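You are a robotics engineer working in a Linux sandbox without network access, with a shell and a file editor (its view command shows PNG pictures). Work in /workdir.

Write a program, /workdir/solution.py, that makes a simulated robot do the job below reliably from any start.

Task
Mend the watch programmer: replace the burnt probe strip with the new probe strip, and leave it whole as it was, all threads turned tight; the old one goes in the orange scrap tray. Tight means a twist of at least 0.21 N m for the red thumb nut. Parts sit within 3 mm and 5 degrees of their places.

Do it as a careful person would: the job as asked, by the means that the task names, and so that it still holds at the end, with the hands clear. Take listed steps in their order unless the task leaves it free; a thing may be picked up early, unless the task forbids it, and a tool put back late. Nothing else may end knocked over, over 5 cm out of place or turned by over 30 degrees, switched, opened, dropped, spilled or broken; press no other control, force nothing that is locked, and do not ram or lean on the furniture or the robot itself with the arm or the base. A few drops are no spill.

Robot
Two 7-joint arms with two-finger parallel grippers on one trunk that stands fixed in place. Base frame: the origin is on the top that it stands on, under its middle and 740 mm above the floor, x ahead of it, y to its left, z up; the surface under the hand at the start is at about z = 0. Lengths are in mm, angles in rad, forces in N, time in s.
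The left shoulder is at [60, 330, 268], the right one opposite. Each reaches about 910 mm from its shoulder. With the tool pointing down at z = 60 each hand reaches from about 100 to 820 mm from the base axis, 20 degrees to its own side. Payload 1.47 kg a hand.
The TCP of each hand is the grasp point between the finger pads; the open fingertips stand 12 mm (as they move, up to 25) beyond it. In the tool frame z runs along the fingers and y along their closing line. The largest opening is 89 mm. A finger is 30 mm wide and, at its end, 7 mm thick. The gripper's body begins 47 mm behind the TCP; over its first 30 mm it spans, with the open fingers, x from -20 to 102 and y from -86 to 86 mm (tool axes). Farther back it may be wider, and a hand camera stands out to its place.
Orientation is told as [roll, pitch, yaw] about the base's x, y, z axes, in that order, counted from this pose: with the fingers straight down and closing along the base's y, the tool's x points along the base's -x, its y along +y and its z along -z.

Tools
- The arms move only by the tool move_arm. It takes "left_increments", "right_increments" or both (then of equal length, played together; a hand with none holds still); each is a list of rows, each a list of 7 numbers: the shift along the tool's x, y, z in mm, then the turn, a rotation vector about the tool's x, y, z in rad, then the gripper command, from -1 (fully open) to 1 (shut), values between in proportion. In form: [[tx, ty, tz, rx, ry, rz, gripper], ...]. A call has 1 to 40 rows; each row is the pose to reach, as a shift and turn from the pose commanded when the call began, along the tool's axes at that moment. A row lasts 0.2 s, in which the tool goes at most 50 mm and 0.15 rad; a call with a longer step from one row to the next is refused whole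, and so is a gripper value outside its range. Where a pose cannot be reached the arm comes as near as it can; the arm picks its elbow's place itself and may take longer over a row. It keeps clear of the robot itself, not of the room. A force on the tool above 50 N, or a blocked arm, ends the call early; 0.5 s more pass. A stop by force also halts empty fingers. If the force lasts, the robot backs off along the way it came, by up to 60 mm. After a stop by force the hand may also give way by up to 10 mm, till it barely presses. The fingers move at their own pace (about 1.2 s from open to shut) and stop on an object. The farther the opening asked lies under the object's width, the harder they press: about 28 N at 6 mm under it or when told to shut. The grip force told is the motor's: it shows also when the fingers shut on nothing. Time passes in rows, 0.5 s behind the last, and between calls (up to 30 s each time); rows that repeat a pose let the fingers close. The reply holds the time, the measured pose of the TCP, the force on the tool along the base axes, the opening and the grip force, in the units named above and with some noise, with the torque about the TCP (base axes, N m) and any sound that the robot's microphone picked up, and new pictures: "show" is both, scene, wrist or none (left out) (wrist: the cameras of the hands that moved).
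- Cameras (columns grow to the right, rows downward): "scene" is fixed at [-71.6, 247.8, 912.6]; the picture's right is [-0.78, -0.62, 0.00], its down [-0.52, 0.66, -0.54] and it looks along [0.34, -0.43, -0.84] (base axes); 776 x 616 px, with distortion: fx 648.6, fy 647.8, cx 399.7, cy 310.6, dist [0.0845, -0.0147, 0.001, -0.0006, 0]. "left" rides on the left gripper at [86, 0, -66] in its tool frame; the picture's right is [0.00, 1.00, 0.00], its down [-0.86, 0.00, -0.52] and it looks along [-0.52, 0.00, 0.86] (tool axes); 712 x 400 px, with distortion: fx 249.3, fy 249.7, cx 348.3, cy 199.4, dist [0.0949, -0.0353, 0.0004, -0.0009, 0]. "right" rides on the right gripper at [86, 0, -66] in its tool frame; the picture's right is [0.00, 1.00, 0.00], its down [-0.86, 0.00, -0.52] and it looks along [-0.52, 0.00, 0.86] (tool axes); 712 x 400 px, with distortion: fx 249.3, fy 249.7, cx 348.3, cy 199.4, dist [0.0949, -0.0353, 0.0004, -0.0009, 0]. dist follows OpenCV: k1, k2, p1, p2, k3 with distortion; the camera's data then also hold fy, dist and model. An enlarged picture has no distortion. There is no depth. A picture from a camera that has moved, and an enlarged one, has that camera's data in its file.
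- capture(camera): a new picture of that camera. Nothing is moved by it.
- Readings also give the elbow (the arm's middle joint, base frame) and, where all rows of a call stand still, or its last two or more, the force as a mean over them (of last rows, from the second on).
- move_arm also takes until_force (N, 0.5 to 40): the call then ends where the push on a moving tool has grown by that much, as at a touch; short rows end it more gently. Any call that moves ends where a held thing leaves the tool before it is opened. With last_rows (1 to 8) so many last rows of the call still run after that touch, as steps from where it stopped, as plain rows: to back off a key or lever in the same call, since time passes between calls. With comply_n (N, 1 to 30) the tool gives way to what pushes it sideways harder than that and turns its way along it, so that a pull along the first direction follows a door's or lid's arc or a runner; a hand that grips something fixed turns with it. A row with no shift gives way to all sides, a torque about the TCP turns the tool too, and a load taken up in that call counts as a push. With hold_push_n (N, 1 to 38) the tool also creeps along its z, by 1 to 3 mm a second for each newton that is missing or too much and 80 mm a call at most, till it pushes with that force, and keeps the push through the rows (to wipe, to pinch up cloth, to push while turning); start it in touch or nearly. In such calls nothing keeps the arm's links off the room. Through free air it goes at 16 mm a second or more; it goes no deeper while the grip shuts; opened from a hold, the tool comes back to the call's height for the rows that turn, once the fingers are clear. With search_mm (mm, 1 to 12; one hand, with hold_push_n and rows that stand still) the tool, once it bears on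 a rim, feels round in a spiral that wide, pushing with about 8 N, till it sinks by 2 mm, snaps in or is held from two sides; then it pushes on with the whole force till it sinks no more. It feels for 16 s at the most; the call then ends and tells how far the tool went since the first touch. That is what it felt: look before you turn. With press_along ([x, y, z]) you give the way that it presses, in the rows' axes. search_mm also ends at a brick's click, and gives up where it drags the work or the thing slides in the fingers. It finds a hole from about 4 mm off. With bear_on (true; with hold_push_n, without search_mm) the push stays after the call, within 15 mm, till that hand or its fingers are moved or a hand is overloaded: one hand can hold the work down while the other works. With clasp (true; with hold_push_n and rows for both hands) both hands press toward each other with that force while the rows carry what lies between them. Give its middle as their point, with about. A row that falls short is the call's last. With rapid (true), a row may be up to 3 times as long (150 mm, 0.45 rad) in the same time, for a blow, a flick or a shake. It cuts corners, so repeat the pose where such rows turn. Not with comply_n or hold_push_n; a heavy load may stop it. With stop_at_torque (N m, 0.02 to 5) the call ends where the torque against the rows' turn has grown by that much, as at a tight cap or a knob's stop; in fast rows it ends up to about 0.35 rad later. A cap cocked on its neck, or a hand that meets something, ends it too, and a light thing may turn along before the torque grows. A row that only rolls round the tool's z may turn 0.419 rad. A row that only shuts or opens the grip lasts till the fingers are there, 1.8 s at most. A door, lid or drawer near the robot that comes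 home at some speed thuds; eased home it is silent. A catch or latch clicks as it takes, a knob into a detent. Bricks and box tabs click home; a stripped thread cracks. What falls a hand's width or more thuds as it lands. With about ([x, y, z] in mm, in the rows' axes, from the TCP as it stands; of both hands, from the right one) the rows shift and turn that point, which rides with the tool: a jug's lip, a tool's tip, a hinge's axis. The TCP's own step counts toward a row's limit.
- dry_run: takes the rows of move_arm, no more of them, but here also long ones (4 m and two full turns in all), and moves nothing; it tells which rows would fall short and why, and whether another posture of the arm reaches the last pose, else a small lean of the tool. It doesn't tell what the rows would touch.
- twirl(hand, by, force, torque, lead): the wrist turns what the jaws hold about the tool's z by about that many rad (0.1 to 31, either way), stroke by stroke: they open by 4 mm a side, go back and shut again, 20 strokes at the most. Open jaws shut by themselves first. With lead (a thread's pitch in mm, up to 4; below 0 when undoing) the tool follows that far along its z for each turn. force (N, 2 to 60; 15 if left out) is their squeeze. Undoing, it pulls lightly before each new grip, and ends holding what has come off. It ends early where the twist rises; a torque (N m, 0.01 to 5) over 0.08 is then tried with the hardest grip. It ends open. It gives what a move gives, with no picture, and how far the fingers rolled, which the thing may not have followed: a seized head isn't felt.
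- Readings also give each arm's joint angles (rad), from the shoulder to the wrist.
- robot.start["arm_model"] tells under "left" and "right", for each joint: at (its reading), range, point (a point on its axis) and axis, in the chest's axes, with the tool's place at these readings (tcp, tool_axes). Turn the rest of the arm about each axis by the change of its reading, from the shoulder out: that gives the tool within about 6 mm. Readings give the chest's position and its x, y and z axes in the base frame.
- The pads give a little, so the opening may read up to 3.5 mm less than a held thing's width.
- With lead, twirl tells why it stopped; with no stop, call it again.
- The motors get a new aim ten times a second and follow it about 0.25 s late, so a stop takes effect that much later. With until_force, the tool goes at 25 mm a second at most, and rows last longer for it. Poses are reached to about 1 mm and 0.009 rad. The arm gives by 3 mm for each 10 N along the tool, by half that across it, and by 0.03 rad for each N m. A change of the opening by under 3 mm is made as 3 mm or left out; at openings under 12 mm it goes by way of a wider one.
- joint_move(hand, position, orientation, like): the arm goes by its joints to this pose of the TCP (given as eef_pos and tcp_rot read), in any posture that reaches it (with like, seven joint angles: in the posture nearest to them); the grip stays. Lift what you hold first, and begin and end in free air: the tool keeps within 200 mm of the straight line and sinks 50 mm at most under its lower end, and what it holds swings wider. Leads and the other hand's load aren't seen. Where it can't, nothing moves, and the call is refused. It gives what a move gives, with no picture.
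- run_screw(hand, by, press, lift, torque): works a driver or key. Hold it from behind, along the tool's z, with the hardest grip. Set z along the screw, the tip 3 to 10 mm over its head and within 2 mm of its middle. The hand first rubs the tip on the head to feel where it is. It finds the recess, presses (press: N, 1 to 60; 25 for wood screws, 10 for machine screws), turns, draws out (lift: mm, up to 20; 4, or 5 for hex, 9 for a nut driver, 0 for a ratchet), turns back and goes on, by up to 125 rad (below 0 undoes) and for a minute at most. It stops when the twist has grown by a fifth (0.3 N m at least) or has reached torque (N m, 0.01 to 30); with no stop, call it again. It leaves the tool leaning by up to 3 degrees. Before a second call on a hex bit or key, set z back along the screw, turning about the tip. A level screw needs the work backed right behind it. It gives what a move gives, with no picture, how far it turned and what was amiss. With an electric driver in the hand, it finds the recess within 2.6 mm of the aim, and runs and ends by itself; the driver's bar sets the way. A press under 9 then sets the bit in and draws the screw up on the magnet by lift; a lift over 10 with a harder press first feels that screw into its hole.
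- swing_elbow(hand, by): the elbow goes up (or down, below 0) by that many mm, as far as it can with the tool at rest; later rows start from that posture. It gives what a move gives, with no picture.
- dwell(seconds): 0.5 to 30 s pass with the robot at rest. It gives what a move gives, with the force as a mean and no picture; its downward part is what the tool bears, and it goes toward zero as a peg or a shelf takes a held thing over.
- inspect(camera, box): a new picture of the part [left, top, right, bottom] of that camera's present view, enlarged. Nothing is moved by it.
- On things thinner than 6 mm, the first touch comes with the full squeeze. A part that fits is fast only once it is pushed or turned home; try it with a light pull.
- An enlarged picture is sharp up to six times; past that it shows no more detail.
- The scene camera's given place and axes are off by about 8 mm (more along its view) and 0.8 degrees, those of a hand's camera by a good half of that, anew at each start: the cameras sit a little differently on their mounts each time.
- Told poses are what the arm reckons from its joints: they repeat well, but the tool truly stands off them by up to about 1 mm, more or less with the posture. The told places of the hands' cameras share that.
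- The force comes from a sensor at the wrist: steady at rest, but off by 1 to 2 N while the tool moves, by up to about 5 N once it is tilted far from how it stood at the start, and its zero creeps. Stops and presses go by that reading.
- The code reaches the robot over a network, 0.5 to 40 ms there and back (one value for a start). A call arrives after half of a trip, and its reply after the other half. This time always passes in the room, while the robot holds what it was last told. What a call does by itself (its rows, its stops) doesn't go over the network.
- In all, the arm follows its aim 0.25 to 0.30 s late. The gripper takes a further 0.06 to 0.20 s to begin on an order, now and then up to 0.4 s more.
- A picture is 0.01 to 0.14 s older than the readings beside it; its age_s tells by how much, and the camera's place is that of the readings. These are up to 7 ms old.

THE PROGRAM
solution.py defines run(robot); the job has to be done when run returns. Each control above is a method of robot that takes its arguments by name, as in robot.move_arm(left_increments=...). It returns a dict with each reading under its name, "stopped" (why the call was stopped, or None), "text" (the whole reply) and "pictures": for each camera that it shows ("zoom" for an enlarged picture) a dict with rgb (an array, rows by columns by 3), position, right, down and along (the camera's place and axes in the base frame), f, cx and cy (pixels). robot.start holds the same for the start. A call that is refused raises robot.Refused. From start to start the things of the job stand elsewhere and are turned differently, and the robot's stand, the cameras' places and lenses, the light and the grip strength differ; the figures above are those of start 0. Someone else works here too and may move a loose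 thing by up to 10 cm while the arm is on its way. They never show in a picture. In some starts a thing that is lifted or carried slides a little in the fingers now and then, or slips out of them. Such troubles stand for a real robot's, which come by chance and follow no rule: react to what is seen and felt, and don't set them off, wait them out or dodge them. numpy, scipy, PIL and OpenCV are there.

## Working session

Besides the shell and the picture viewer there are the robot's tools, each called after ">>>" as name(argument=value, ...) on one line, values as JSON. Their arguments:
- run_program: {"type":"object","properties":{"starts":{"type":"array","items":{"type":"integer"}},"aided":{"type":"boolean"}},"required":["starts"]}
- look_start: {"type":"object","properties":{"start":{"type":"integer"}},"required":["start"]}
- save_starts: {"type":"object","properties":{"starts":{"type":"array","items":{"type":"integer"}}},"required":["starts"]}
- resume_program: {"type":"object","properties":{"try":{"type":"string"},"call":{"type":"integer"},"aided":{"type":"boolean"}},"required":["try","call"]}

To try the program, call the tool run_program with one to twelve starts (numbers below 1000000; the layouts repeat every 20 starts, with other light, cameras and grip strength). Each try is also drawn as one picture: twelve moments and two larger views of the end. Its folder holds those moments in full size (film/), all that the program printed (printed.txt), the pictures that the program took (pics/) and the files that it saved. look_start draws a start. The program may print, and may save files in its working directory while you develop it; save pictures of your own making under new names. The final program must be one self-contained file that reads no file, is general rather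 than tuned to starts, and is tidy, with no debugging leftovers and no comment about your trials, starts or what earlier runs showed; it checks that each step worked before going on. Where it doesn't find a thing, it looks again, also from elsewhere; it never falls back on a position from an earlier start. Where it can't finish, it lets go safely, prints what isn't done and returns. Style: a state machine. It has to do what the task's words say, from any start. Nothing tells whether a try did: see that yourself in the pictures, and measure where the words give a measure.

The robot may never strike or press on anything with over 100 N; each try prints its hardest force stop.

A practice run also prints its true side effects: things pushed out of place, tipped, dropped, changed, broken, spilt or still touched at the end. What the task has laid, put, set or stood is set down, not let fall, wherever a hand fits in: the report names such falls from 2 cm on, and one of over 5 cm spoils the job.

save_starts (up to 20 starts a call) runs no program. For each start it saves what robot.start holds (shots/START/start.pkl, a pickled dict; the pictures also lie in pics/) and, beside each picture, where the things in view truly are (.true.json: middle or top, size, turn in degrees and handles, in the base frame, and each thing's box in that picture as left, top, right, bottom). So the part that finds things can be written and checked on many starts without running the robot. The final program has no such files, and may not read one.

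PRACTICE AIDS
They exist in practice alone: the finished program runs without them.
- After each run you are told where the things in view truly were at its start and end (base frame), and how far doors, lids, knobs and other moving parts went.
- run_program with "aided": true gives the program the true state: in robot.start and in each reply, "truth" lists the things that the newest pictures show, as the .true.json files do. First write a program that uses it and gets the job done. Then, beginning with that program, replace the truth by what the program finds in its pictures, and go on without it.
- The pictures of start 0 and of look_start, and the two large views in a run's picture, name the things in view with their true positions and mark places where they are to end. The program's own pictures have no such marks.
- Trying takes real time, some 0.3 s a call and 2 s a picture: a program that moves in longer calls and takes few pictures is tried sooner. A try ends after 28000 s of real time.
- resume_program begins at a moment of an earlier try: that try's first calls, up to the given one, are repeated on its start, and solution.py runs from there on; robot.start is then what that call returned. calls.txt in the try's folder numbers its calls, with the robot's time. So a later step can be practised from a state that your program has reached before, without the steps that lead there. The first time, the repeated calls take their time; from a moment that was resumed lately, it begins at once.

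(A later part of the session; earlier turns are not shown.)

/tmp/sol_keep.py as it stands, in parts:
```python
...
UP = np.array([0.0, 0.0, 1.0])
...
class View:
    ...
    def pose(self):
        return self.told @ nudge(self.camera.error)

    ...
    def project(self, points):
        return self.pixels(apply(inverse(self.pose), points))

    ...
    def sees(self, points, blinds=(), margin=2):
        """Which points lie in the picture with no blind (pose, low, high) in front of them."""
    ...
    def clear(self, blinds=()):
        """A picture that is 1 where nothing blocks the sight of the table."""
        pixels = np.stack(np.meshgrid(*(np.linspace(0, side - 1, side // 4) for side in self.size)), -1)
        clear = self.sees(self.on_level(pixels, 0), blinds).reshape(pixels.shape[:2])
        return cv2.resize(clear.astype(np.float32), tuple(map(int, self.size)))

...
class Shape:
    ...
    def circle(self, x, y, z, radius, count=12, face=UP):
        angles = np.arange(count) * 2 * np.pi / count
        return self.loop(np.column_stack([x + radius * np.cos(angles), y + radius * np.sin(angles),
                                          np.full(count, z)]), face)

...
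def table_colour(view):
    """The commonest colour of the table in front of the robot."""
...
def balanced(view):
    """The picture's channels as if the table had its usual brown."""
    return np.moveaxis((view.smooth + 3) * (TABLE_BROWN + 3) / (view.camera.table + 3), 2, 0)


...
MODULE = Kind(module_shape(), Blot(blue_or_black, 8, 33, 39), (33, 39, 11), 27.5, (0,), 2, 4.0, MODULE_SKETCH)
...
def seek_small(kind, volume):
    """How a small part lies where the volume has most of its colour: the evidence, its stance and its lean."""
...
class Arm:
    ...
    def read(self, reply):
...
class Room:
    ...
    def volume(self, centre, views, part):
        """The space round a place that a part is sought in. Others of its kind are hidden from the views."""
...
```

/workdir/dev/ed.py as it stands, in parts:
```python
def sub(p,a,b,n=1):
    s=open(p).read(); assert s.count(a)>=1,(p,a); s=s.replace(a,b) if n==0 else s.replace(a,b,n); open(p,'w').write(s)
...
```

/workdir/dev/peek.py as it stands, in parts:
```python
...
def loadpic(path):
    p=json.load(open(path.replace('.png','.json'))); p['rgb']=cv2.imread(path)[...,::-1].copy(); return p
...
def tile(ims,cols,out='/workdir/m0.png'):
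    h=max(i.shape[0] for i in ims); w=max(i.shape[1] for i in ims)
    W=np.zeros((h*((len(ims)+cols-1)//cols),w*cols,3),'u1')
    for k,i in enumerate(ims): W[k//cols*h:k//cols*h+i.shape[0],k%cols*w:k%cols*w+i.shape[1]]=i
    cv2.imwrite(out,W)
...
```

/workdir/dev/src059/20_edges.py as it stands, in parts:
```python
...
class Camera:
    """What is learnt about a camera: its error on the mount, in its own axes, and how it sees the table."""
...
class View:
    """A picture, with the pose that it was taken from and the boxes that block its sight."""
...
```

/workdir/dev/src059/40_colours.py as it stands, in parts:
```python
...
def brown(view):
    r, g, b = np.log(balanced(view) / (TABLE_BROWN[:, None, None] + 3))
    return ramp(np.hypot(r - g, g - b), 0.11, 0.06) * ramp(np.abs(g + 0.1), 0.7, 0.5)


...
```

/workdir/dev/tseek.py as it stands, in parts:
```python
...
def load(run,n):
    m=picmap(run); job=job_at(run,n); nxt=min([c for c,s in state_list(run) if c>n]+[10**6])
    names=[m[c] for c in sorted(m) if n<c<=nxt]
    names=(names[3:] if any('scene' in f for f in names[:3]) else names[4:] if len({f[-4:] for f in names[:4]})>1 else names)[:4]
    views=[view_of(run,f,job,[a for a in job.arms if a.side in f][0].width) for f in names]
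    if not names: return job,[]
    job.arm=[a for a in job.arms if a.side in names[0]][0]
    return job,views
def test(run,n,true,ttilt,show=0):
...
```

```bash
cd /workdir && cat dev/peek.py; cat src/47_seek.py; grep -h "^   nest" runs/*/log.txt | wc -l
```

```text
"""Offline access to a run: job states, pictures, overlays."""
import glob, io, json, pickle, sys, types
for _f in sorted(glob.glob('/workdir/src/*.py')): exec(open(_f).read())
np.set_printoptions(precision=2,suppress=True,linewidth=180)
def loadpic(path):
    p=json.load(open(path.replace('.png','.json'))); p['rgb']=cv2.imread(path)[...,::-1].copy(); return p
def overlay(view,items,sc=1):
    im=cv2.resize(view.rgb.astype('u1')[...,::-1],None,fx=sc,fy=sc,interpolation=cv2.INTER_CUBIC)
    for shape,pose in items:
        s=Scan(view,shape,pose,1)
        if s.count:
            for u in s.origin: cv2.circle(im,tuple(np.rint(((u+.5)*sc-.5)*16).astype(int)),16,(0,255,255),-1,cv2.LINE_AA,4)
    return im
def tile(ims,cols,out='/workdir/m0.png'):
    h=max(i.shape[0] for i in ims); w=max(i.shape[1] for i in ims)
    W=np.zeros((h*((len(ims)+cols-1)//cols),w*cols,3),'u1')
    for k,i in enumerate(ims): W[k//cols*h:k//cols*h+i.shape[0],k%cols*w:k%cols*w+i.shape[1]]=i
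    cv2.imwrite(out,W)
def ortho(view,pose,xr,yr,z,res):
    X,Y=np.meshgrid(np.arange(xr[0],xr[1],res),np.arange(yr[1],yr[0],-res))
    return view.sample(view.rgb,view.project(apply(pose,np.dstack([X,Y,X*0+z])))).astype('u1')[...,::-1].copy()
def states(run): return pickle.load(open(f'/workdir/runs/{run}/states.pkl','rb'))
def job_at(run,n):
    st=states(run); n=max(k for k in st if k<=n); globals()['BIG']=st.get(-1,{})
    class U(pickle.Unpickler):
        def persistent_load(s,k): return None if k=='R' else eval(k.replace('DRAG','PUSH'),globals())
        def find_class(s,m,name): return globals()[name] if name in globals() and not m.startswith('numpy') else super().find_class(m,name)
    return U(io.BytesIO(st[n])).load()[0]
def view_of(run,name,job,width=None):
    side=name.split('_')[1]
    arm=[a for a in job.arms if a.side==side]
    v=View(loadpic(f'/workdir/runs/{run}/pics/{name}.png'), arm[0].camera if arm else Camera())
    if arm:
        axes=np.column_stack([(0,1,0),(-.857,0,-.516),(-.516,0,.857)])
        v.tool=v.told@inverse(frame((86,0,-66),turn(rotvec(axes))))
        if width:
            a=types.SimpleNamespace(width=width,pose=v.tool); v.blinds=Arm.fingers(a)
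    return v
def picmap(run):
    calls=[l.split() for l in open(f'/workdir/runs/{run}/calls.txt')]
    caps=[int(c[0]) for c in calls if c[-1]=='capture']
    fs=[f.split('/')[-1][:-4] for f in sorted(glob.glob(f'/workdir/runs/{run}/pics/*.png'),key=lambda f:int(f.split('/')[-1].split('_')[0])) if '/000_' not in f]
    caps=caps[len(caps)-len(fs):]
    return dict(zip(caps,fs))
def held_view(run,c,m):
    job=job_at(run,c); arm=job.arm
    v=View(loadpic(f'/workdir/runs/{run}/pics/{m[c]}.png'),arm.camera,arm.fingers()); return job,v
import re
def state_list(run): return [(int(a),b) for a,b in re.findall(r'^\[(\d+) \d+s\] (\w+)',open(f'/workdir/runs/{run}/log.txt').read(),re.M)]


# ---------------------------------------------------------------- finding a part that has fallen

class Volume:
    """The space above a piece of the table, as a chart on many levels, but for what known boxes fill.

    clutter holds the boxes whose edges may be taken for those of the part.
    """

    CELL, RISE = 2.0, 4.0

    def __init__(self, centre, views, known, clutter, reach=230):
        self.chart = Chart.around(centre, reach, self.CELL)
        self.levels = np.arange(4, 140, self.RISE)
        self.views, self.known, self.clutter = views, known, grown(clutter, 4)
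        self.open = [self.is_open(self.chart.points + level * UP) for level in self.levels]

    def is_open(self, points):
        return ~is_within(points, grown(self.known, 3))

    def agreed(self, picture_of, measure=lambda chart: chart, masks=()):
        """The mean over the views of a measure on their charts. It is strongest on the level that a thing is on."""
        looks = [(view, picture_of(view).astype(np.float32), view.clear(masks)) for view in self.views]
        layers = []
        for level, is_open in zip(self.levels, self.open):
            total = count = np.float32(0)
            for view, picture, clear in looks:
                pixels = view.project(self.chart.points + level * UP)
                seen = view.sample(clear, pixels) > 0.99
                total, count = total + measure(view.sample(picture, pixels)) * seen, count + seen
            layers.append(total * is_open / np.maximum(count, 2))
        return np.dstack(layers)

    def is_strange(self, points):
        """Whether there is something at these points that is neither a known thing nor what lies under them."""
        looks = [view.sample(backdrop(view).astype(np.float32), view.project(points)[None])[0, view.sees(points)]
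                 for view in self.views]
        return is_within(points, self.known).mean() < 0.25 and (np.concatenate(looks) < 0.5).sum() > 0.8 * len(points)

    def bars(self, edges, length, width):
        """The best places for two parallel edges so long and so far apart: poses midway between them."""
        piece, stride, pad = 32, 8, 14
        steps = np.arange(len(edges)) * self.CELL - len(edges) * self.CELL / 2
        grid = np.stack(np.meshgrid(steps, steps, [0.0], indexing="ij"), -1)[:, :, 0]
        middles = np.arange(piece - length, length - piece + 8, 2 * piece) / 2
        half, found = round(width / 2 / self.CELL), []
        for yaw in np.arange(0, np.pi, 0.03):
            turned = flat(*self.chart.points.mean((0, 1)), yaw)
            along = -(self.chart.at(edges, apply(turned, grid)) * np.exp(-2j * yaw).astype(edges.dtype)).real
            pieces = ndimage.uniform_filter1d(along, int(piece / self.CELL), axis=0)[::int(stride / self.CELL)]
            left, right = np.roll(pieces, half, 1), np.roll(pieces, -half, 1)
            pairs = np.pad(np.minimum(left, right) + (left + right) / 2, ((pad, pad), (0, 0), (pad, pad)))
            for slope in np.linspace(-0.45, 0.45, 19):
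                direction = np.cos(slope) / stride, np.sin(slope) / self.RISE
                starts = pad + np.rint(np.outer(middles, direction)).astype(int)
                scores = sum(pairs[i:i + len(pieces), :, k:k + len(self.levels)] for i, k in starts)
                i, j, k = np.unravel_index(scores.argmax(), scores.shape)
                middle = shift(steps[0] + i * stride, steps[j], self.levels[k])
                found.append((scores[i, j, k], turned @ middle @ spin(y=-slope)))
        return distinct(pose for _, pose in sorted(found, key=lambda pair: -pair[0])[:200])


DEBUG = False
def distinct(poses):
    """Those of these poses of a long thing that don't lie along an earlier one."""
    kept = []
    for pose in poses:
        if all(np.abs(apply(inverse(other) @ pose, [(-60, 0, 0), (60, 0, 0)])[:, 1:]).max() > 8 for other in kept):
            kept.append(pose)
    return kept


def edge_field(chart):
    """A chart's steps in colour as complex numbers: up to 1 in size, at twice the angle of their direction."""
    gx, gy = np.gradient(chart, axis=(0, 1))
    doubled = ((gx + 1j * gy) ** 2).sum(2)
    return ndimage.gaussian_filter(doubled / (np.abs(doubled) + 60), 0.7).astype(np.complex64)


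def seek_long(kind, volume, seat, nooks):
    """The ways that a long part may lie in the volume: the evidence for each, its stance and its lean."""
    views, (low, high) = volume.views, kind.shape.solids[0]
    _, width, thickness = high - low
    fields = [volume.agreed(lambda view: view.smooth, edge_field, masks) for masks in (volume.clutter, ())]
    spine = (low + high) / 2 + np.outer(np.linspace(-0.48, 0.48, 25), (kind.size[0], 0, 0))
    for view in views:
        view.blinds += grown(volume.known, -2)
    guesses = [(seat, 0)] + [(vote(kind.shape, stance @ kind.lie(lean), views, (24, 3, 3, 0, 0.012, 0.012)), lean)
                             for stance, lean in nooks if volume.is_strange(apply(stance @ kind.lie(lean), spine))]
    for leans, across, deep in (((0, np.pi), width, thickness), ((-np.pi / 2, np.pi / 2), thickness, width)):
        faces = distinct(face for edges in fields for face in volume.bars(edges, kind.size[0], across)[:3])
        for face, lean in itertools.product(faces, leans):
            pose = face @ shift(z=-deep / 2) @ spin(x=lean) @ shift(*-(low + high) / 2)
            pose = vote(kind.shape, pose, views, (24, 3, 4.5, 0, 0.03, 0.02))
            guesses.append((vote(kind.shape, pose, views, (3, 3, 4.5, 0.5, 0, 0)), lean))
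    for guess, lean in guesses:
        pose, share = fit(kind, guess, views, (3, 3, 3, 0, 0, 0), (4, 3, 3, 0.1, 0.03, 0.03))
        scans = [scan for view in views if (scan := Scan(view, kind.shape, pose, 1.2)).count]
        points = sum(scan.count for scan in scans)
        if DEBUG: print("     ", round(share, 2), points, volume.is_strange(apply(pose, spine)), lean, apply(pose, (0, 0, kind.size[2] / 2)).round(), round(tilt(pose), 2))
        if share > FAIR_FIT and points > 120 and volume.is_strange(apply(pose, spine)):
            marks = sum((scan.fits(*scan.match(0.4))[~scan.lengthwise] - 0.35).sum() for scan in scans)
            yield 200 * (share - 0.4) + marks, pose @ inverse(kind.lie(lean)), lean


def seek_small(kind, volume):
    """How a small part lies where the volume has most of its colour: the evidence, its stance and its lean."""
    sketch, half = kind.sketch, 32
    amount = ndimage.gaussian_filter(volume.agreed(kind.blot.colour), 9 / np.array([volume.CELL] * 2 + [volume.RISE]))
    amount /= 1 + np.linalg.norm(volume.chart.points - volume.chart.points.mean((0, 1)), axis=2)[..., None] / 300
    i, j, k = np.unravel_index(amount.argmax(), amount.shape)
    spot = volume.chart.points[i, j] + volume.levels[k] * UP
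    places = spot + 1.5 * (np.indices((25, 25, 17)).reshape(3, -1).T - (12, 12, 10))
    places, looks, found = places[volume.is_open(places)], [], []
    for view in volume.views:
        middle, clear = view.project(spot), view.clear()
        if 0 < view.sample(clear, middle[None, None]).item():
            pictures = [(2 * colour(view).astype(np.float32) - 1) * clear for colour in sketch.colours]
            patches = [cv2.getRectSubPix(picture, (4 * half + 1,) * 2, middle.tolist()) for picture in pictures]
            pixel_area = (np.linalg.norm(view.pose[:3, 3] - spot) / view.focal[0]) ** 2
            looks.append((view, patches, (view.project(places) - middle + half)[None], pixel_area))
    if len(looks) < 2 or not len(places):
        return
    for lean, own in itertools.product(np.linspace(0, np.pi, 17), sketch.turns):
        for yaw in np.linspace(0, 2 * np.pi, int(32 * np.sin(lean)) + 1, endpoint=False):
            pose, area = flat(*spot, yaw) @ spin(y=lean) @ spin(z=own) @ shift(z=-sketch.middle), 0
            for view, patches, pixels, pixel_area in looks:
                masks = sketch.draw(view, pose, half)
                matches = sum(cv2.matchTemplate(*pair, cv2.TM_CCORR) for pair in zip(patches, masks))
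                area = area + view.sample(matches, pixels)[0] * pixel_area / len(looks)
            foot = places[area.argmax()] - apply(kind.lie(lean), sketch.middle * UP)
            found.append((area.max(), flat(*foot, yaw + own * np.cos(lean) * (np.sin(lean) < 0.5)), lean))
    area, stance, lean = max(found, key=lambda way: way[0])
    if DEBUG: print("     small", spot, round(area), stance[:3, 3], round(np.degrees(heading(stance))), round(lean, 2))
    if area > 200 and lean < 2:    # slight leans show better in the edges than in the colours
        centre = shift(*apply(stance @ kind.lie(lean), sketch.middle * UP))
        spans, freedom = (4.5, 4.5, 6, 0.1, 0.1, 0.4 * (kind is MODULE)), (3, 3, 3, 0.1, 0.1, 0.1)
        pose, share = max((fit(kind, centre @ rest @ shift(z=-sketch.middle), volume.views, spans, freedom)
                           for rest in sketch.rests), key=lambda pair: pair[1])
        if DEBUG: print("     share", round(share, 2), round(tilt(pose), 2))
        if share > (0.45 if lean < 1.1 else GOOD_FIT):
            lean = tilt(pose) * (tilt(pose) > 0.4)
            toward = flat(*apply(pose, sketch.middle * UP), np.arctan2(pose[1, 2], pose[0, 2]))
            yield area, toward @ shift(*-apply(kind.lie(lean), sketch.middle * UP)) if lean else pose, lean
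            return
    if area > 500:
        yield area, stance, lean * (lean > 0.5)
144
```

```bash
cd /workdir && cat src/40_colours.py; cat dev/tsmall.py
```

```text
# ---------------------------------------------------------------- finding things by their colour

TABLE_BROWN = np.array([112.0, 93.0, 78.0], np.float32)


def ramp(value, low, high):
    return np.clip((value - low) / (high - low), 0, 1)


def table_colour(view):
    """The commonest colour of the table in front of the robot."""
    points = np.stack(np.meshgrid(np.arange(100, 460, 8.0), np.arange(-420, 420, 8.0), [0.0]), -1).reshape(-1, 3)
    colours = view.sample(view.smooth, view.project(points[view.sees(points)])[None])[0]
    logs = np.log(colours[colours[:, 0] > colours[:, 2]] + 5)
    logs = logs[::len(logs) // 400 + 1]
    tones = np.column_stack([0.25 * logs[:, 1], logs[:, 0] - logs[:, 1], logs[:, 1] - logs[:, 2]])
    near = np.linalg.norm(tones[:, None] - tones, axis=2) < 0.07
    return np.exp(np.median(logs[near[near.sum(1).argmax()]], 0)) - 5


def balanced(view):
    """The picture's channels as if the table had its usual brown."""
    return np.moveaxis((view.smooth + 3) * (TABLE_BROWN + 3) / (view.camera.table + 3), 2, 0)


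def red(view):
    r, g, b = balanced(view)
    return ramp((r - np.maximum(g, b)) / r, 0.25, 0.4) * ramp((g - b) / r, 0.2, 0.13) * ramp(r, 40, 70)


def dark_red(view):
    """Red, in the shade too."""
    r, g, b = balanced(view)
    return ramp((r - np.maximum(g, b)) / r, 0.22, 0.36) * ramp((g - b) / r, 0.22, 0.15)


def brass(view):
    r, g, b = balanced(view)
    return ramp((g - b) / r, 0.2, 0.32) * ramp(g / r, 0.52, 0.6)


def orange(view):
    r, g, b = balanced(view)
    return ramp((r - b) / r, 0.42, 0.55) * ramp((g - b) / r, 0.12, 0.19) * ramp(r, 60, 100)


def green(view):
    r, g, b = balanced(view)
    return ramp((g - np.maximum(r, b)) / g, 0.0, 0.12) * ramp(g, 20, 35)


def blue(view):
    r, g, b = balanced(view)
    return ramp((b - r) / b, 0.25, 0.36) * ramp((b - g) / b, 0.14, 0.22) * ramp(b, 25, 45)


def black(view):
    """Black within a blue rim."""
    rim = blue(view)
    return ramp(balanced(view)[1], 62, 45) * (1 - rim) * ramp(ndimage.gaussian_filter(rim, 9), 0.02, 0.06)


def blue_or_black(view):
    return blue(view) + black(view)


def brown(view):
    r, g, b = np.log(balanced(view) / (TABLE_BROWN[:, None, None] + 3))
    return ramp(np.hypot(r - g, g - b), 0.11, 0.06) * ramp(np.abs(g + 0.1), 0.7, 0.5)


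def pale(view):
    r, g, b = balanced(view)
    washed_out = ramp(view.smooth.min(2), 240, 250)
    return np.maximum(ramp(g, 105, 135) * ramp(b / r, 0.72, 0.8), washed_out)


def slate(view):
    r, g, b = balanced(view)
    return ramp((b - r) / b, 0.16, 0.22) * ramp((b - r) / b, 0.5, 0.42) * ramp((b - g) / b, 0.0, 0.05)


def backdrop(view):
    """The colours of the table, the tray and the programmer's base."""
    return np.max([brown(view), orange(view), slate(view)], 0)


def not_brown(view):
    return 1 - brown(view)


class Chart:
    """A level grid over a part of the table, which pictures are laid onto."""

    def __init__(self, low=(0, -840), high=(800, 620), cell=4.0):
        self.low, self.cell = np.array(low, float), cell
        self.points = np.stack(np.meshgrid(*(np.arange(a, b, cell) for a, b in zip(low, high)), [0.0],
                                           indexing="ij"), -1)[:, :, 0]

    @classmethod
    def around(cls, pose, reach, cell=3.0):
        return cls(pose[:2, 3] - reach, pose[:2, 3] + reach, cell)

    def paint(self, view, colour, level, blinds=()):
        """How much of the colour each cell has; NaN where the view doesn't see it."""
        points = self.points + level * UP
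        amount = view.sample(colour(view).astype(np.float32), view.project(points))
        return np.where(view.sees(points, blinds), amount, np.nan)

    def at(self, image, points):
        cells = np.rint((points[..., :2] - self.low) / self.cell).astype(int)
        inside = np.all((cells >= 0) & (cells < image.shape[:2]), -1)
        cells[~inside] = 0
        values = image[cells[..., 0], cells[..., 1]]
        values[~inside] = 0
        return values

    def best(self, image, patches, rims, yaws):
        """The pose where the image is full in the patches and empty in the rims: boxes (x, y, length, width)."""
        reach = max(np.hypot(abs(x) + length / 2, abs(y) + width / 2) for x, y, length, width in rims)
        steps = np.arange(-int(reach / self.cell), int(reach / self.cell) + 1) * self.cell
        grid = np.stack(np.meshgrid(steps, steps, [0.0], indexing="ij"), -1)[:, :, 0]
        found = []
        for yaw in yaws:
            local = apply(spin(z=-yaw), grid)
            inner, outer = (np.max([ramp(length / 2 - np.abs(local[..., 0] - x), -self.cell / 2, self.cell / 2)
                                    * ramp(width / 2 - np.abs(local[..., 1] - y), -self.cell / 2, self.cell / 2)
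                                    for x, y, length, width in boxes], 0) for boxes in (patches, rims))
            outer = outer * (1 - inner)
            scores = cv2.filter2D(image.astype(np.float32), -1, inner / inner.sum() - outer / outer.sum(),
                                  borderType=cv2.BORDER_REPLICATE)
            cell = np.unravel_index(scores.argmax(), scores.shape)
            found.append((float(scores[cell]), flat(*self.points[cell], yaw)))
        return max(found, key=lambda pair: pair[0])


@dataclass
class Blot:
    """A thing from afar: patches of one colour, each of this size, at these places along it."""

    colour: object
    top: float
    length: float
    width: float
    places: tuple = (0.0,)

    def find(self, views, chart, foot=0.0, blinds=()):
        """The best match in any of the views: a score up to 1, and the pose."""
        patches = [(x, 0, self.length, self.width) for x in self.places]
        rims = [(x, 0, self.length + 28, self.width + 28) for x in self.places]
        is_round = np.ptp(self.places) + self.length == self.width
        yaws = np.linspace(0, np.pi, 1 if is_round else 48, endpoint=False)
        images = [np.nan_to_num(chart.paint(view, self.colour, foot + self.top, blinds), nan=0.2) for view in views]
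        score, pose = max((chart.best(image, patches, rims, yaws) for image in images), key=lambda pair: pair[0])
        return score, at_height(pose, foot)


NUT_PAIR = Blot(red, 100, 26, 26, (-STUD_X, STUD_X))
TRAY_BLOT = Blot(orange, 28, 256, 116)


def fit_tray(guess, views, reach):
    """The tray's pose within reach of the guess by its rim, and the share of that which fits."""
    shape = tray_shape()
    guess = vote(shape, guess, views, (reach, reach, 0, 0, 0, 0.08), pitch=3)
    return refine(shape, guess, views, (5, 5, 1, 0, 0, 0.05), (3, 2, 1.5, 1))


def find_tray(views, chart):
    """The tray, first by its colour, then by its rim: a score and the pose."""
    score, spot = TRAY_BLOT.find(views, chart)
    pose, share = fit_tray(spot, views, reach=24)
    return score, levelled(pose if share > 0.35 else spot, 0)


def find_leaflet(views, device):
    """The leaflet behind the device, first by its foot edge, then by its outline: a score and the pose."""
    chart = Chart.around(device @ shift(y=200), 520, cell=5.0)
    images = np.array([chart.paint(view, lambda v: pale(v) - brown(v), 0) for view in views])
    image = np.nansum(images, 0) / np.maximum(np.isfinite(images).sum(0), 1)
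    image[apply(inverse(device), chart.points)[..., 1] < 0] = 0
    score, pose = chart.best(image / 2, [(0, 15, LEAFLET_WIDTH, 30)], [(0, 5, LEAFLET_WIDTH + 120, 50)],
                             heading(device) + np.linspace(-0.5, 0.5, 41))
    return score, vote(leaflet_shape(), pose, views, (16, 16, 0, 0, 0, 0.05), pitch=4)
"""seek_small on all FIND states for nuts."""
exec(open('/workdir/dev/tseek.py').read().split("def test(")[0])
import multiprocessing as mp
def nutcases(pattern):
    for d in sorted(glob.glob(f'/workdir/runs/{pattern}')):
        run=os.path.basename(d)
        if not os.path.exists(d+'/log.txt') or not os.path.exists(d+'/states.pkl'): continue
        log=open(d+'/log.txt').read(); seen=set()
        for mt in re.finditer(r'^\[(\d+) \d+s\] FIND.*?\n(.*?)(?=^\[\d+ \d+s\]|\Z)',log,re.M|re.S):
            n=int(mt.group(1))
            try: job=job_at(run,n)
            except Exception as e: continue
            if job.part.kind is not NUT: continue
            t=re.search(r"SUMMARY exam .*\((\[.*?\], \d+)\)",mt.group(2))
            yield run,n,t and t.group(1)
def one(c):
    run,n,t=c
    job,views=load(run,n)
    if len(views)<2: return ''
    if not hasattr(job.room,'walls'): job.room.walls=[]
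    part=job.part
    out=io.StringIO()
    with contextlib.redirect_stdout(out):
        ways=list(seek_small(NUT,job.room.volume(part.pose,views,part)))
    return f"{run} {n} true {t} | "+' '.join(out.getvalue().split())+' => '+' '.join(f"{w[0]:.0f} {apply(w[1]@NUT.lie(w[2]),(0,0,9.5)).round()} hd {np.degrees(heading(w[1])):.0f} lean {w[2]:.2f} tilt {tilt(w[1]):.2f}" for w in ways)
DEBUG=True
if __name__=='__main__':
    cs=[c for a in sys.argv[1:] for c in nutcases(a)]
    cv2.setNumThreads(1)
    with mp.Pool(2) as p:
        for l in p.imap(one,cs): print(l,flush=True)
```

```bash
cd /workdir && sed -n 1,30p dev/tseek.py; cat > /tmp/t1.py <<'E'
exec(open('/workdir/dev/tseek.py').read().split("def test(")[0])
DEBUG=True
run,n='064_start3',259
job,views=load(run,n)
part=job.part
print(part.pose[:3,3],len(views))
vol=job.room.volume(part.pose,views,part)
print(list(seek_small(MODULE,vol)))
ims=[]
for v in views:
    u=v.project(part.pose[:3,3]); print(u, v.sees(part.pose[None,:3,3]+5*UP))
    im=v.rgb.astype('u1')[...,::-1].copy(); c=v.clear(); im[...,1]=np.where(c>0.5,im[...,1],im[...,1]//2)
    cv2.circle(im,tuple(int(x) for x in u),25,(0,255,255),1); ims.append(im)
tile(ims,2)
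E
python3 /tmp/t1.py
```

```text
"""Offline test of seek_long on the FIND states of runs: python3 dev/tseek.py RUNGLOB... """
exec(open('/workdir/dev/peek.py').read())
import time, os
def cases(pattern):
    for d in sorted(glob.glob(f'/workdir/runs/{pattern}')):
        run=os.path.basename(d); log=open(d+'/log.txt').read() if os.path.exists(d+'/states.pkl') else ''
        for mt in re.finditer(r'^\[(\d+) \d+s\] FIND.*?\n(.*?)(?=^\[\d+ \d+s\]|\Z)',log,re.M|re.S):
            t=re.search(r"SUMMARY exam .*\(\[(.*?)\], (\d+)\)|SUMMARY fell .*'centre': \[(.*?)\].*'tilt': (\d+)",mt.group(2))
            if t: yield run,int(mt.group(1)),np.array(eval(t.group(1) or t.group(3))),int(t.group(2) or t.group(4))
def load(run,n):
    m=picmap(run); job=job_at(run,n); nxt=min([c for c,s in state_list(run) if c>n]+[10**6])
    names=[m[c] for c in sorted(m) if n<c<=nxt]
    names=(names[3:] if any('scene' in f for f in names[:3]) else names[4:] if len({f[-4:] for f in names[:4]})>1 else names)[:4]
    views=[view_of(run,f,job,[a for a in job.arms if a.side in f][0].width) for f in names]
    if not names: return job,[]
    job.arm=[a for a in job.arms if a.side in names[0]][0]
    return job,views
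def test(run,n,true,ttilt,show=0):
    job=job_at(run,n)
    if job.part.kind.is_small: return
    job,views=load(run,n); part=job.part; room=job.room
    t=time.time(); room.walls=getattr(room,'walls',[])
    if len(views)<2: return
    volume=room.volume(part.pose,views,part)
    ways=sorted(seek_long(part.kind,volume,job.seat_for(job.arm),room.nooks(part)),key=lambda w:-w[0]*room.likelihood(part.kind,*w[1:]))
    def desc(w):
        c=apply(w[1]@part.kind.lie(w[2]),(0,0,6 if part.kind is PLATE else part.kind.size[2]/2))
        return c,'ev %4.0f x%.2f lean %4.1f tilt %.2f err %s'%(w[0],room.likelihood(part.kind,*w[1:]),w[2],tilt(w[1]),(c-true).round())
    ok=bool(ways) and np.linalg.norm(desc(ways[0])[0]-true)<7 and abs(np.degrees(tilt(ways[0][1]@part.kind.lie(ways[0][2])))-ttilt)<25
    print('OK ' if ok else 'BAD',run,n,part.name[:9],true.round(),ttilt,'%.0fs'%(time.time()-t),'|',' | '.join(desc(w)[1] for w in ways[:2 if ok else 3]),flush=True)
[ 160. -536.    0.] 4
     small [ 158. -546.    4.] -47 [ 161.   -538.5   -27.42] 180 1.18
[]
[347.92 174.11] [ True]
[349.52 188.11] [ True]
[350.19 172.93] [ True]
[351.21 189.47] [ True]
```

View /workdir/m0.png

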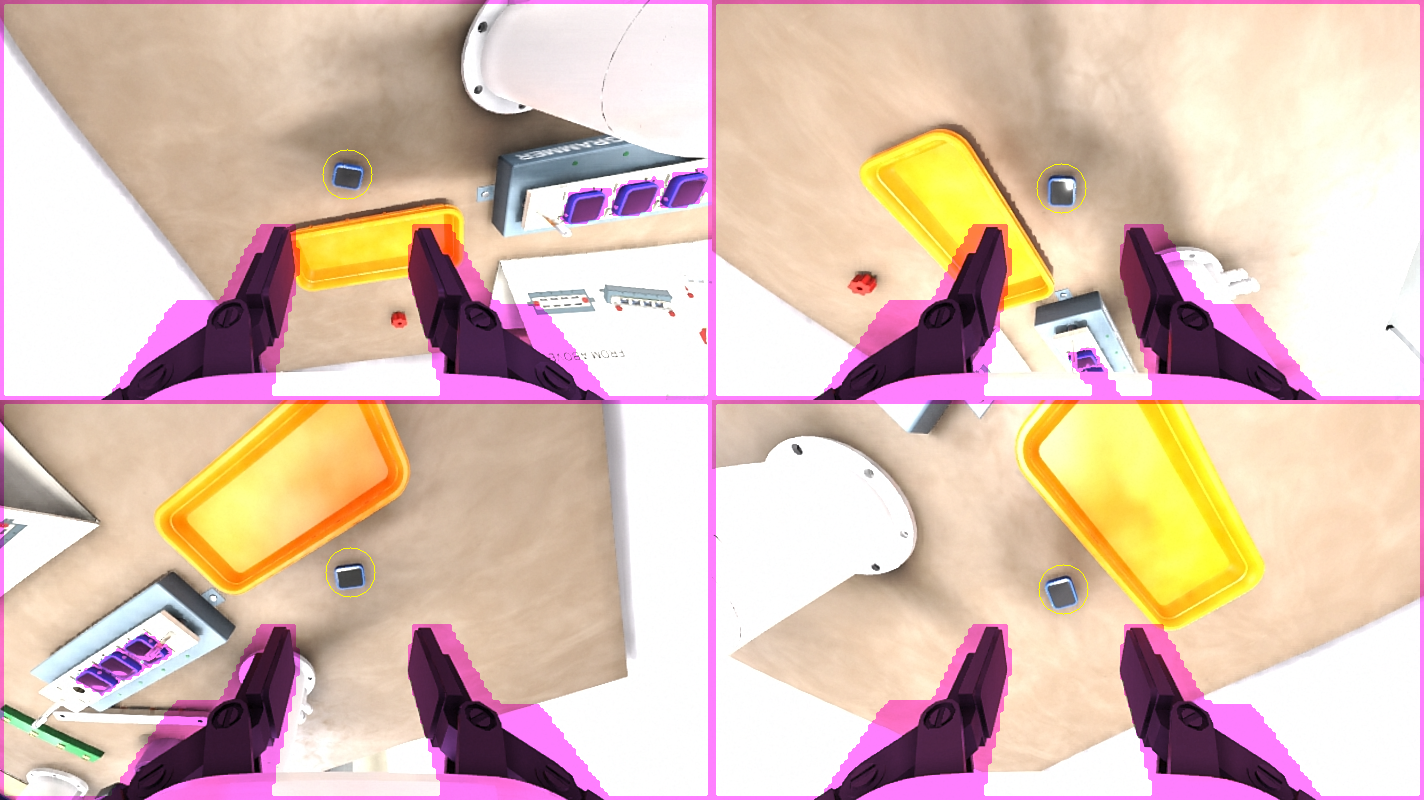

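```bash
cd /workdir && cat >> /tmp/t1.py <<'E'
ims=[]
print(views[0].camera.table)
for v in views:
    u=v.project(part.pose[:3,3]+5*UP).astype(int); sl=np.s_[u[1]-32:u[1]+32,u[0]-32:u[0]+32]
    for f in (None,blue,black,brown):
        im=v.rgb.astype('u1')[...,::-1][sl] if f is None else np.dstack([(255*f(v)[sl]).astype('u1')]*3)
        ims.append(cv2.resize(im,None,fx=3,fy=3,interpolation=cv2.INTER_NEAREST))
    print(balanced(v)[:,u[1],u[0]-20:u[0]+20:2].round().astype(int))
tile(ims,8)
E
python3 /tmp/t1.py
```

```text
[ 160. -536.    0.] 4
     small [ 158. -546.    4.] -47 [ 161.   -538.5   -27.42] 180 1.18
[]
[347.92 174.11] [ True]
[349.52 188.11] [ True]
[350.19 172.93] [ True]
[351.21 189.47] [ True]
[254.55 243.27 215.03]
[[78 72 65 50 41 34 34 32 31 30 30 30 30 31 31 32 30 42 53 62]
 [59 54 51 51 44 30 29 28 27 26 26 25 26 27 27 27 28 46 47 45]
 [48 44 47 65 60 33 29 28 26 25 25 25 26 26 26 27 33 63 53 38]]
[[79 74 69 60 52 38 40 40 40 42 46 52 64 82 86 73 86 72 71 76]
 [56 52 50 50 56 38 35 34 35 36 40 45 56 71 75 64 81 68 56 58]
 [45 42 42 55 75 46 34 33 33 35 37 43 52 67 71 62 85 74 50 48]]
[[82 79 72 74 42 34 34 33 33 33 33 33 33 32 32 29 44 59 71 75]
 [62 61 64 71 38 29 30 29 29 29 29 28 28 28 28 28 51 56 56 58]
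 [52 54 70 81 38 28 28 27 27 27 27 26 27 26 27 32 69 65 49 49]]
[[83 78 61 40 42 43 44 45 46 47 48 49 49 48 47 58 53 74 81 86]
 [64 68 66 41 36 37 38 39 39 40 41 42 42 41 46 65 51 56 60 64]
 [53 69 81 49 37 36 37 38 39 40 40 41 41 41 52 82 61 49 48 52]]
```

View /workdir/m0.png

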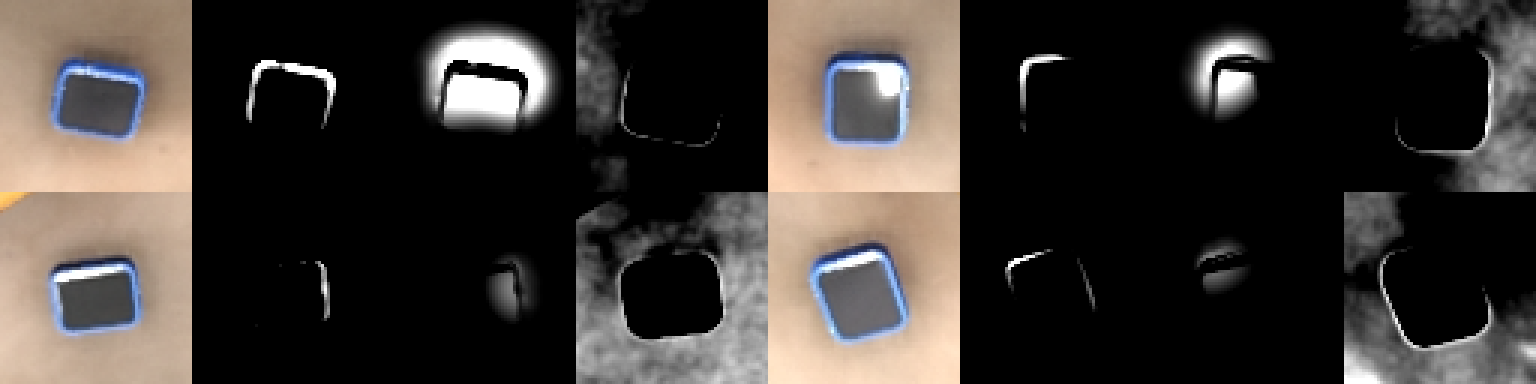

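```bash
cd /workdir && cat > /tmp/t2.py <<'E'
exec(open('/workdir/dev/peek.py').read())
import os
seen={}
for d in sorted(glob.glob('/workdir/runs/0[4-6]*_start*')):
    run=os.path.basename(d); s=int(run.split('start')[1])
    if s in seen: continue
    fs=sorted(glob.glob(d+'/pics/*.png'),key=lambda f:int(f.split('/')[-1].split('_')[0]))
    fs=[f for f in fs if '/000_' not in f]
    if len(fs)<40 or 'left' not in fs[0]: continue
    seen[s]=1
    for f in (fs[0],fs[2]):
        v=View(loadpic(f),Camera()); t=table_colour(v)
        if t[0]>205 or t[0]<70: print(run,f.split('/')[-1],t.round())
print(len(seen))
E
python3 /tmp/t2.py; sed -n 1,70p src/20_edges.py
```

```text
064_start3 013_right.png [255. 243. 215.]
68


# ---------------------------------------------------------------- pictures and edge fitting

GRAZING, SQUARELY = 0.12, 0.16    # the least cosine at which a face shows; a normal so short that it must be faced


class Camera:
    """What is learnt about a camera: its error on the mount, in its own axes, and how it sees the table."""

    def __init__(self):
        self.error = np.zeros(6)
        self.table = None


class View:
    """A picture, with the pose that it was taken from and the boxes that block its sight."""

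    def __init__(self, picture, camera, blinds=()):
        self.rgb = np.asarray(picture["rgb"], np.float32)
        self.smooth = cv2.GaussianBlur(self.rgb, (0, 0), 0.8)
        self.size = np.array(self.rgb.shape[1::-1])
        axes = np.column_stack([picture[key] for key in ("right", "down", "along")])
        self.told = frame(picture["position"], turn(rotvec(axes)))
        self.focal = np.array([picture["f"], picture.get("fy", picture["f"])])
        self.centre = np.array([picture["cx"], picture["cy"]]) - PIXEL_MIDDLE
        self.lens = np.array(picture.get("dist", np.zeros(5)), float)
        self.camera = camera
        self.blinds = list(blinds)

    @property
    def pose(self):
        return self.told @ nudge(self.camera.error)

    def pixels(self, local):
        """Pixels of points in the camera's axes; far off the picture for what it can't see."""
        depth = np.maximum(local[..., 2], 1e-3)
        x, y = local[..., 0] / depth, local[..., 1] / depth
        k1, k2, p1, p2, k3 = self.lens
        r2 = x * x + y * y
        bend = 1 + r2 * (k1 + r2 * (k2 + r2 * k3))
        bent = np.stack([x * bend + 2 * p1 * x * y + p2 * (r2 + 2 * x * x),
                         y * bend + 2 * p2 * x * y + p1 * (r2 + 2 * y * y)], -1)
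        return np.where((r2 < 2.9)[..., None], bent * self.focal + self.centre, -1e4)

    def project(self, points):
        return self.pixels(apply(inverse(self.pose), points))

    def on_level(self, pixels, z):
        """Where the rays of these pixels meet the level z."""
        matrix = np.array([[self.focal[0], 0, self.centre[0]], [0, self.focal[1], self.centre[1]], [0, 0, 1]])
        plain = cv2.undistortPoints(np.asarray(pixels, float).reshape(-1, 1, 2), matrix, self.lens)[:, 0]
        pose = self.pose
        rays = np.column_stack([plain, np.ones(len(plain))]) @ pose[:3, :3].T
        return pose[:3, 3] + rays * (z - pose[2, 3]) / np.minimum(rays[:, 2:], -1e-3)

    def sees(self, points, blinds=(), margin=2):
        """Which points lie in the picture with no blind (pose, low, high) in front of them."""
        pixels = self.project(points)
        clear = np.all((pixels >= margin) & (pixels < self.size - 1 - margin), -1)
        for pose, low, high in self.blinds + list(blinds):
            back = inverse(pose)
            eye = apply(back, self.pose[:3, 3])
            rays = apply(back, points) - eye
            rays[np.abs(rays) < 1e-9] = 1e-9
            near, far = (np.array(low) - eye) / rays, (np.array(high) - eye) / rays
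            enter, leave = np.minimum(near, far).max(-1), np.maximum(near, far).min(-1)
            clear &= ~((enter < leave) & (enter < 1) & (leave > 0))
        return clear
```

```bash
cd /workdir && cat > /tmp/e.py <<'E'
exec(open('/workdir/dev/ed.py').read())
sub(C,"logs = np.log(colours[colours[:, 0] > colours[:, 2]] + 5)","logs = np.log(colours[(colours[:, 0] > colours[:, 2]) & (colours[:, 0] < 248)] + 5)")
sub(C,'"""The commonest colour of the table in front of the robot."""','"""The commonest colour of the table in front of the robot, where it doesn\'t glare."""')
E
grep -n "^C\b\|C *=" dev/ed.py; python3 /tmp/e.py; grep -n "248" src/40_colours.py; cat > /tmp/t3.py <<'E'
exec(open('/workdir/dev/tseek.py').read().split("def test(")[0])
DEBUG=True
run,n='064_start3',259
job,views=load(run,n)
ims=[]
v=View(loadpic(f'/workdir/runs/{run}/pics/013_right.png'),job.arm.camera); job.arm.camera.table=table_colour(v); print(job.arm.camera.table)
ims+=[v.rgb.astype('u1')[...,::-1],np.dstack([(255*brown(v)).astype('u1')]*3)]
v=views[1]; ims+=[v.rgb.astype('u1')[...,::-1],np.dstack([(255*brown(v)).astype('u1')]*3)]
tile(ims,2)
part=job.part
vol=job.room.volume(part.pose,views,part)
print(list(seek_small(MODULE,vol)))
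E
python3 /tmp/t3.py
```

```text
5:J='/workdir/src/70_job.py'; A='/workdir/src/50_arm.py'; W='/workdir/src/55_wrench.py'; G='/workdir/src/60_planning.py'; P='/workdir/src/45_parts.py'; S='/workdir/src/30_shapes.py'; C='/workdir/src/40_colours.py'; E='/workdir/src/20_edges.py'; F='/workdir/src/10_frames.py'; H='/workdir/src/00_header.py'; D='/workdir/dev/debug.py'
16:    logs = np.log(colours[(colours[:, 0] > colours[:, 2]) & (colours[:, 0] < 248)] + 5)
[238.39 213.27 189.34]
     small [ 160. -542.    4.] 163 [ 163.   -537.5   -27.42] 156 1.18
[]
```

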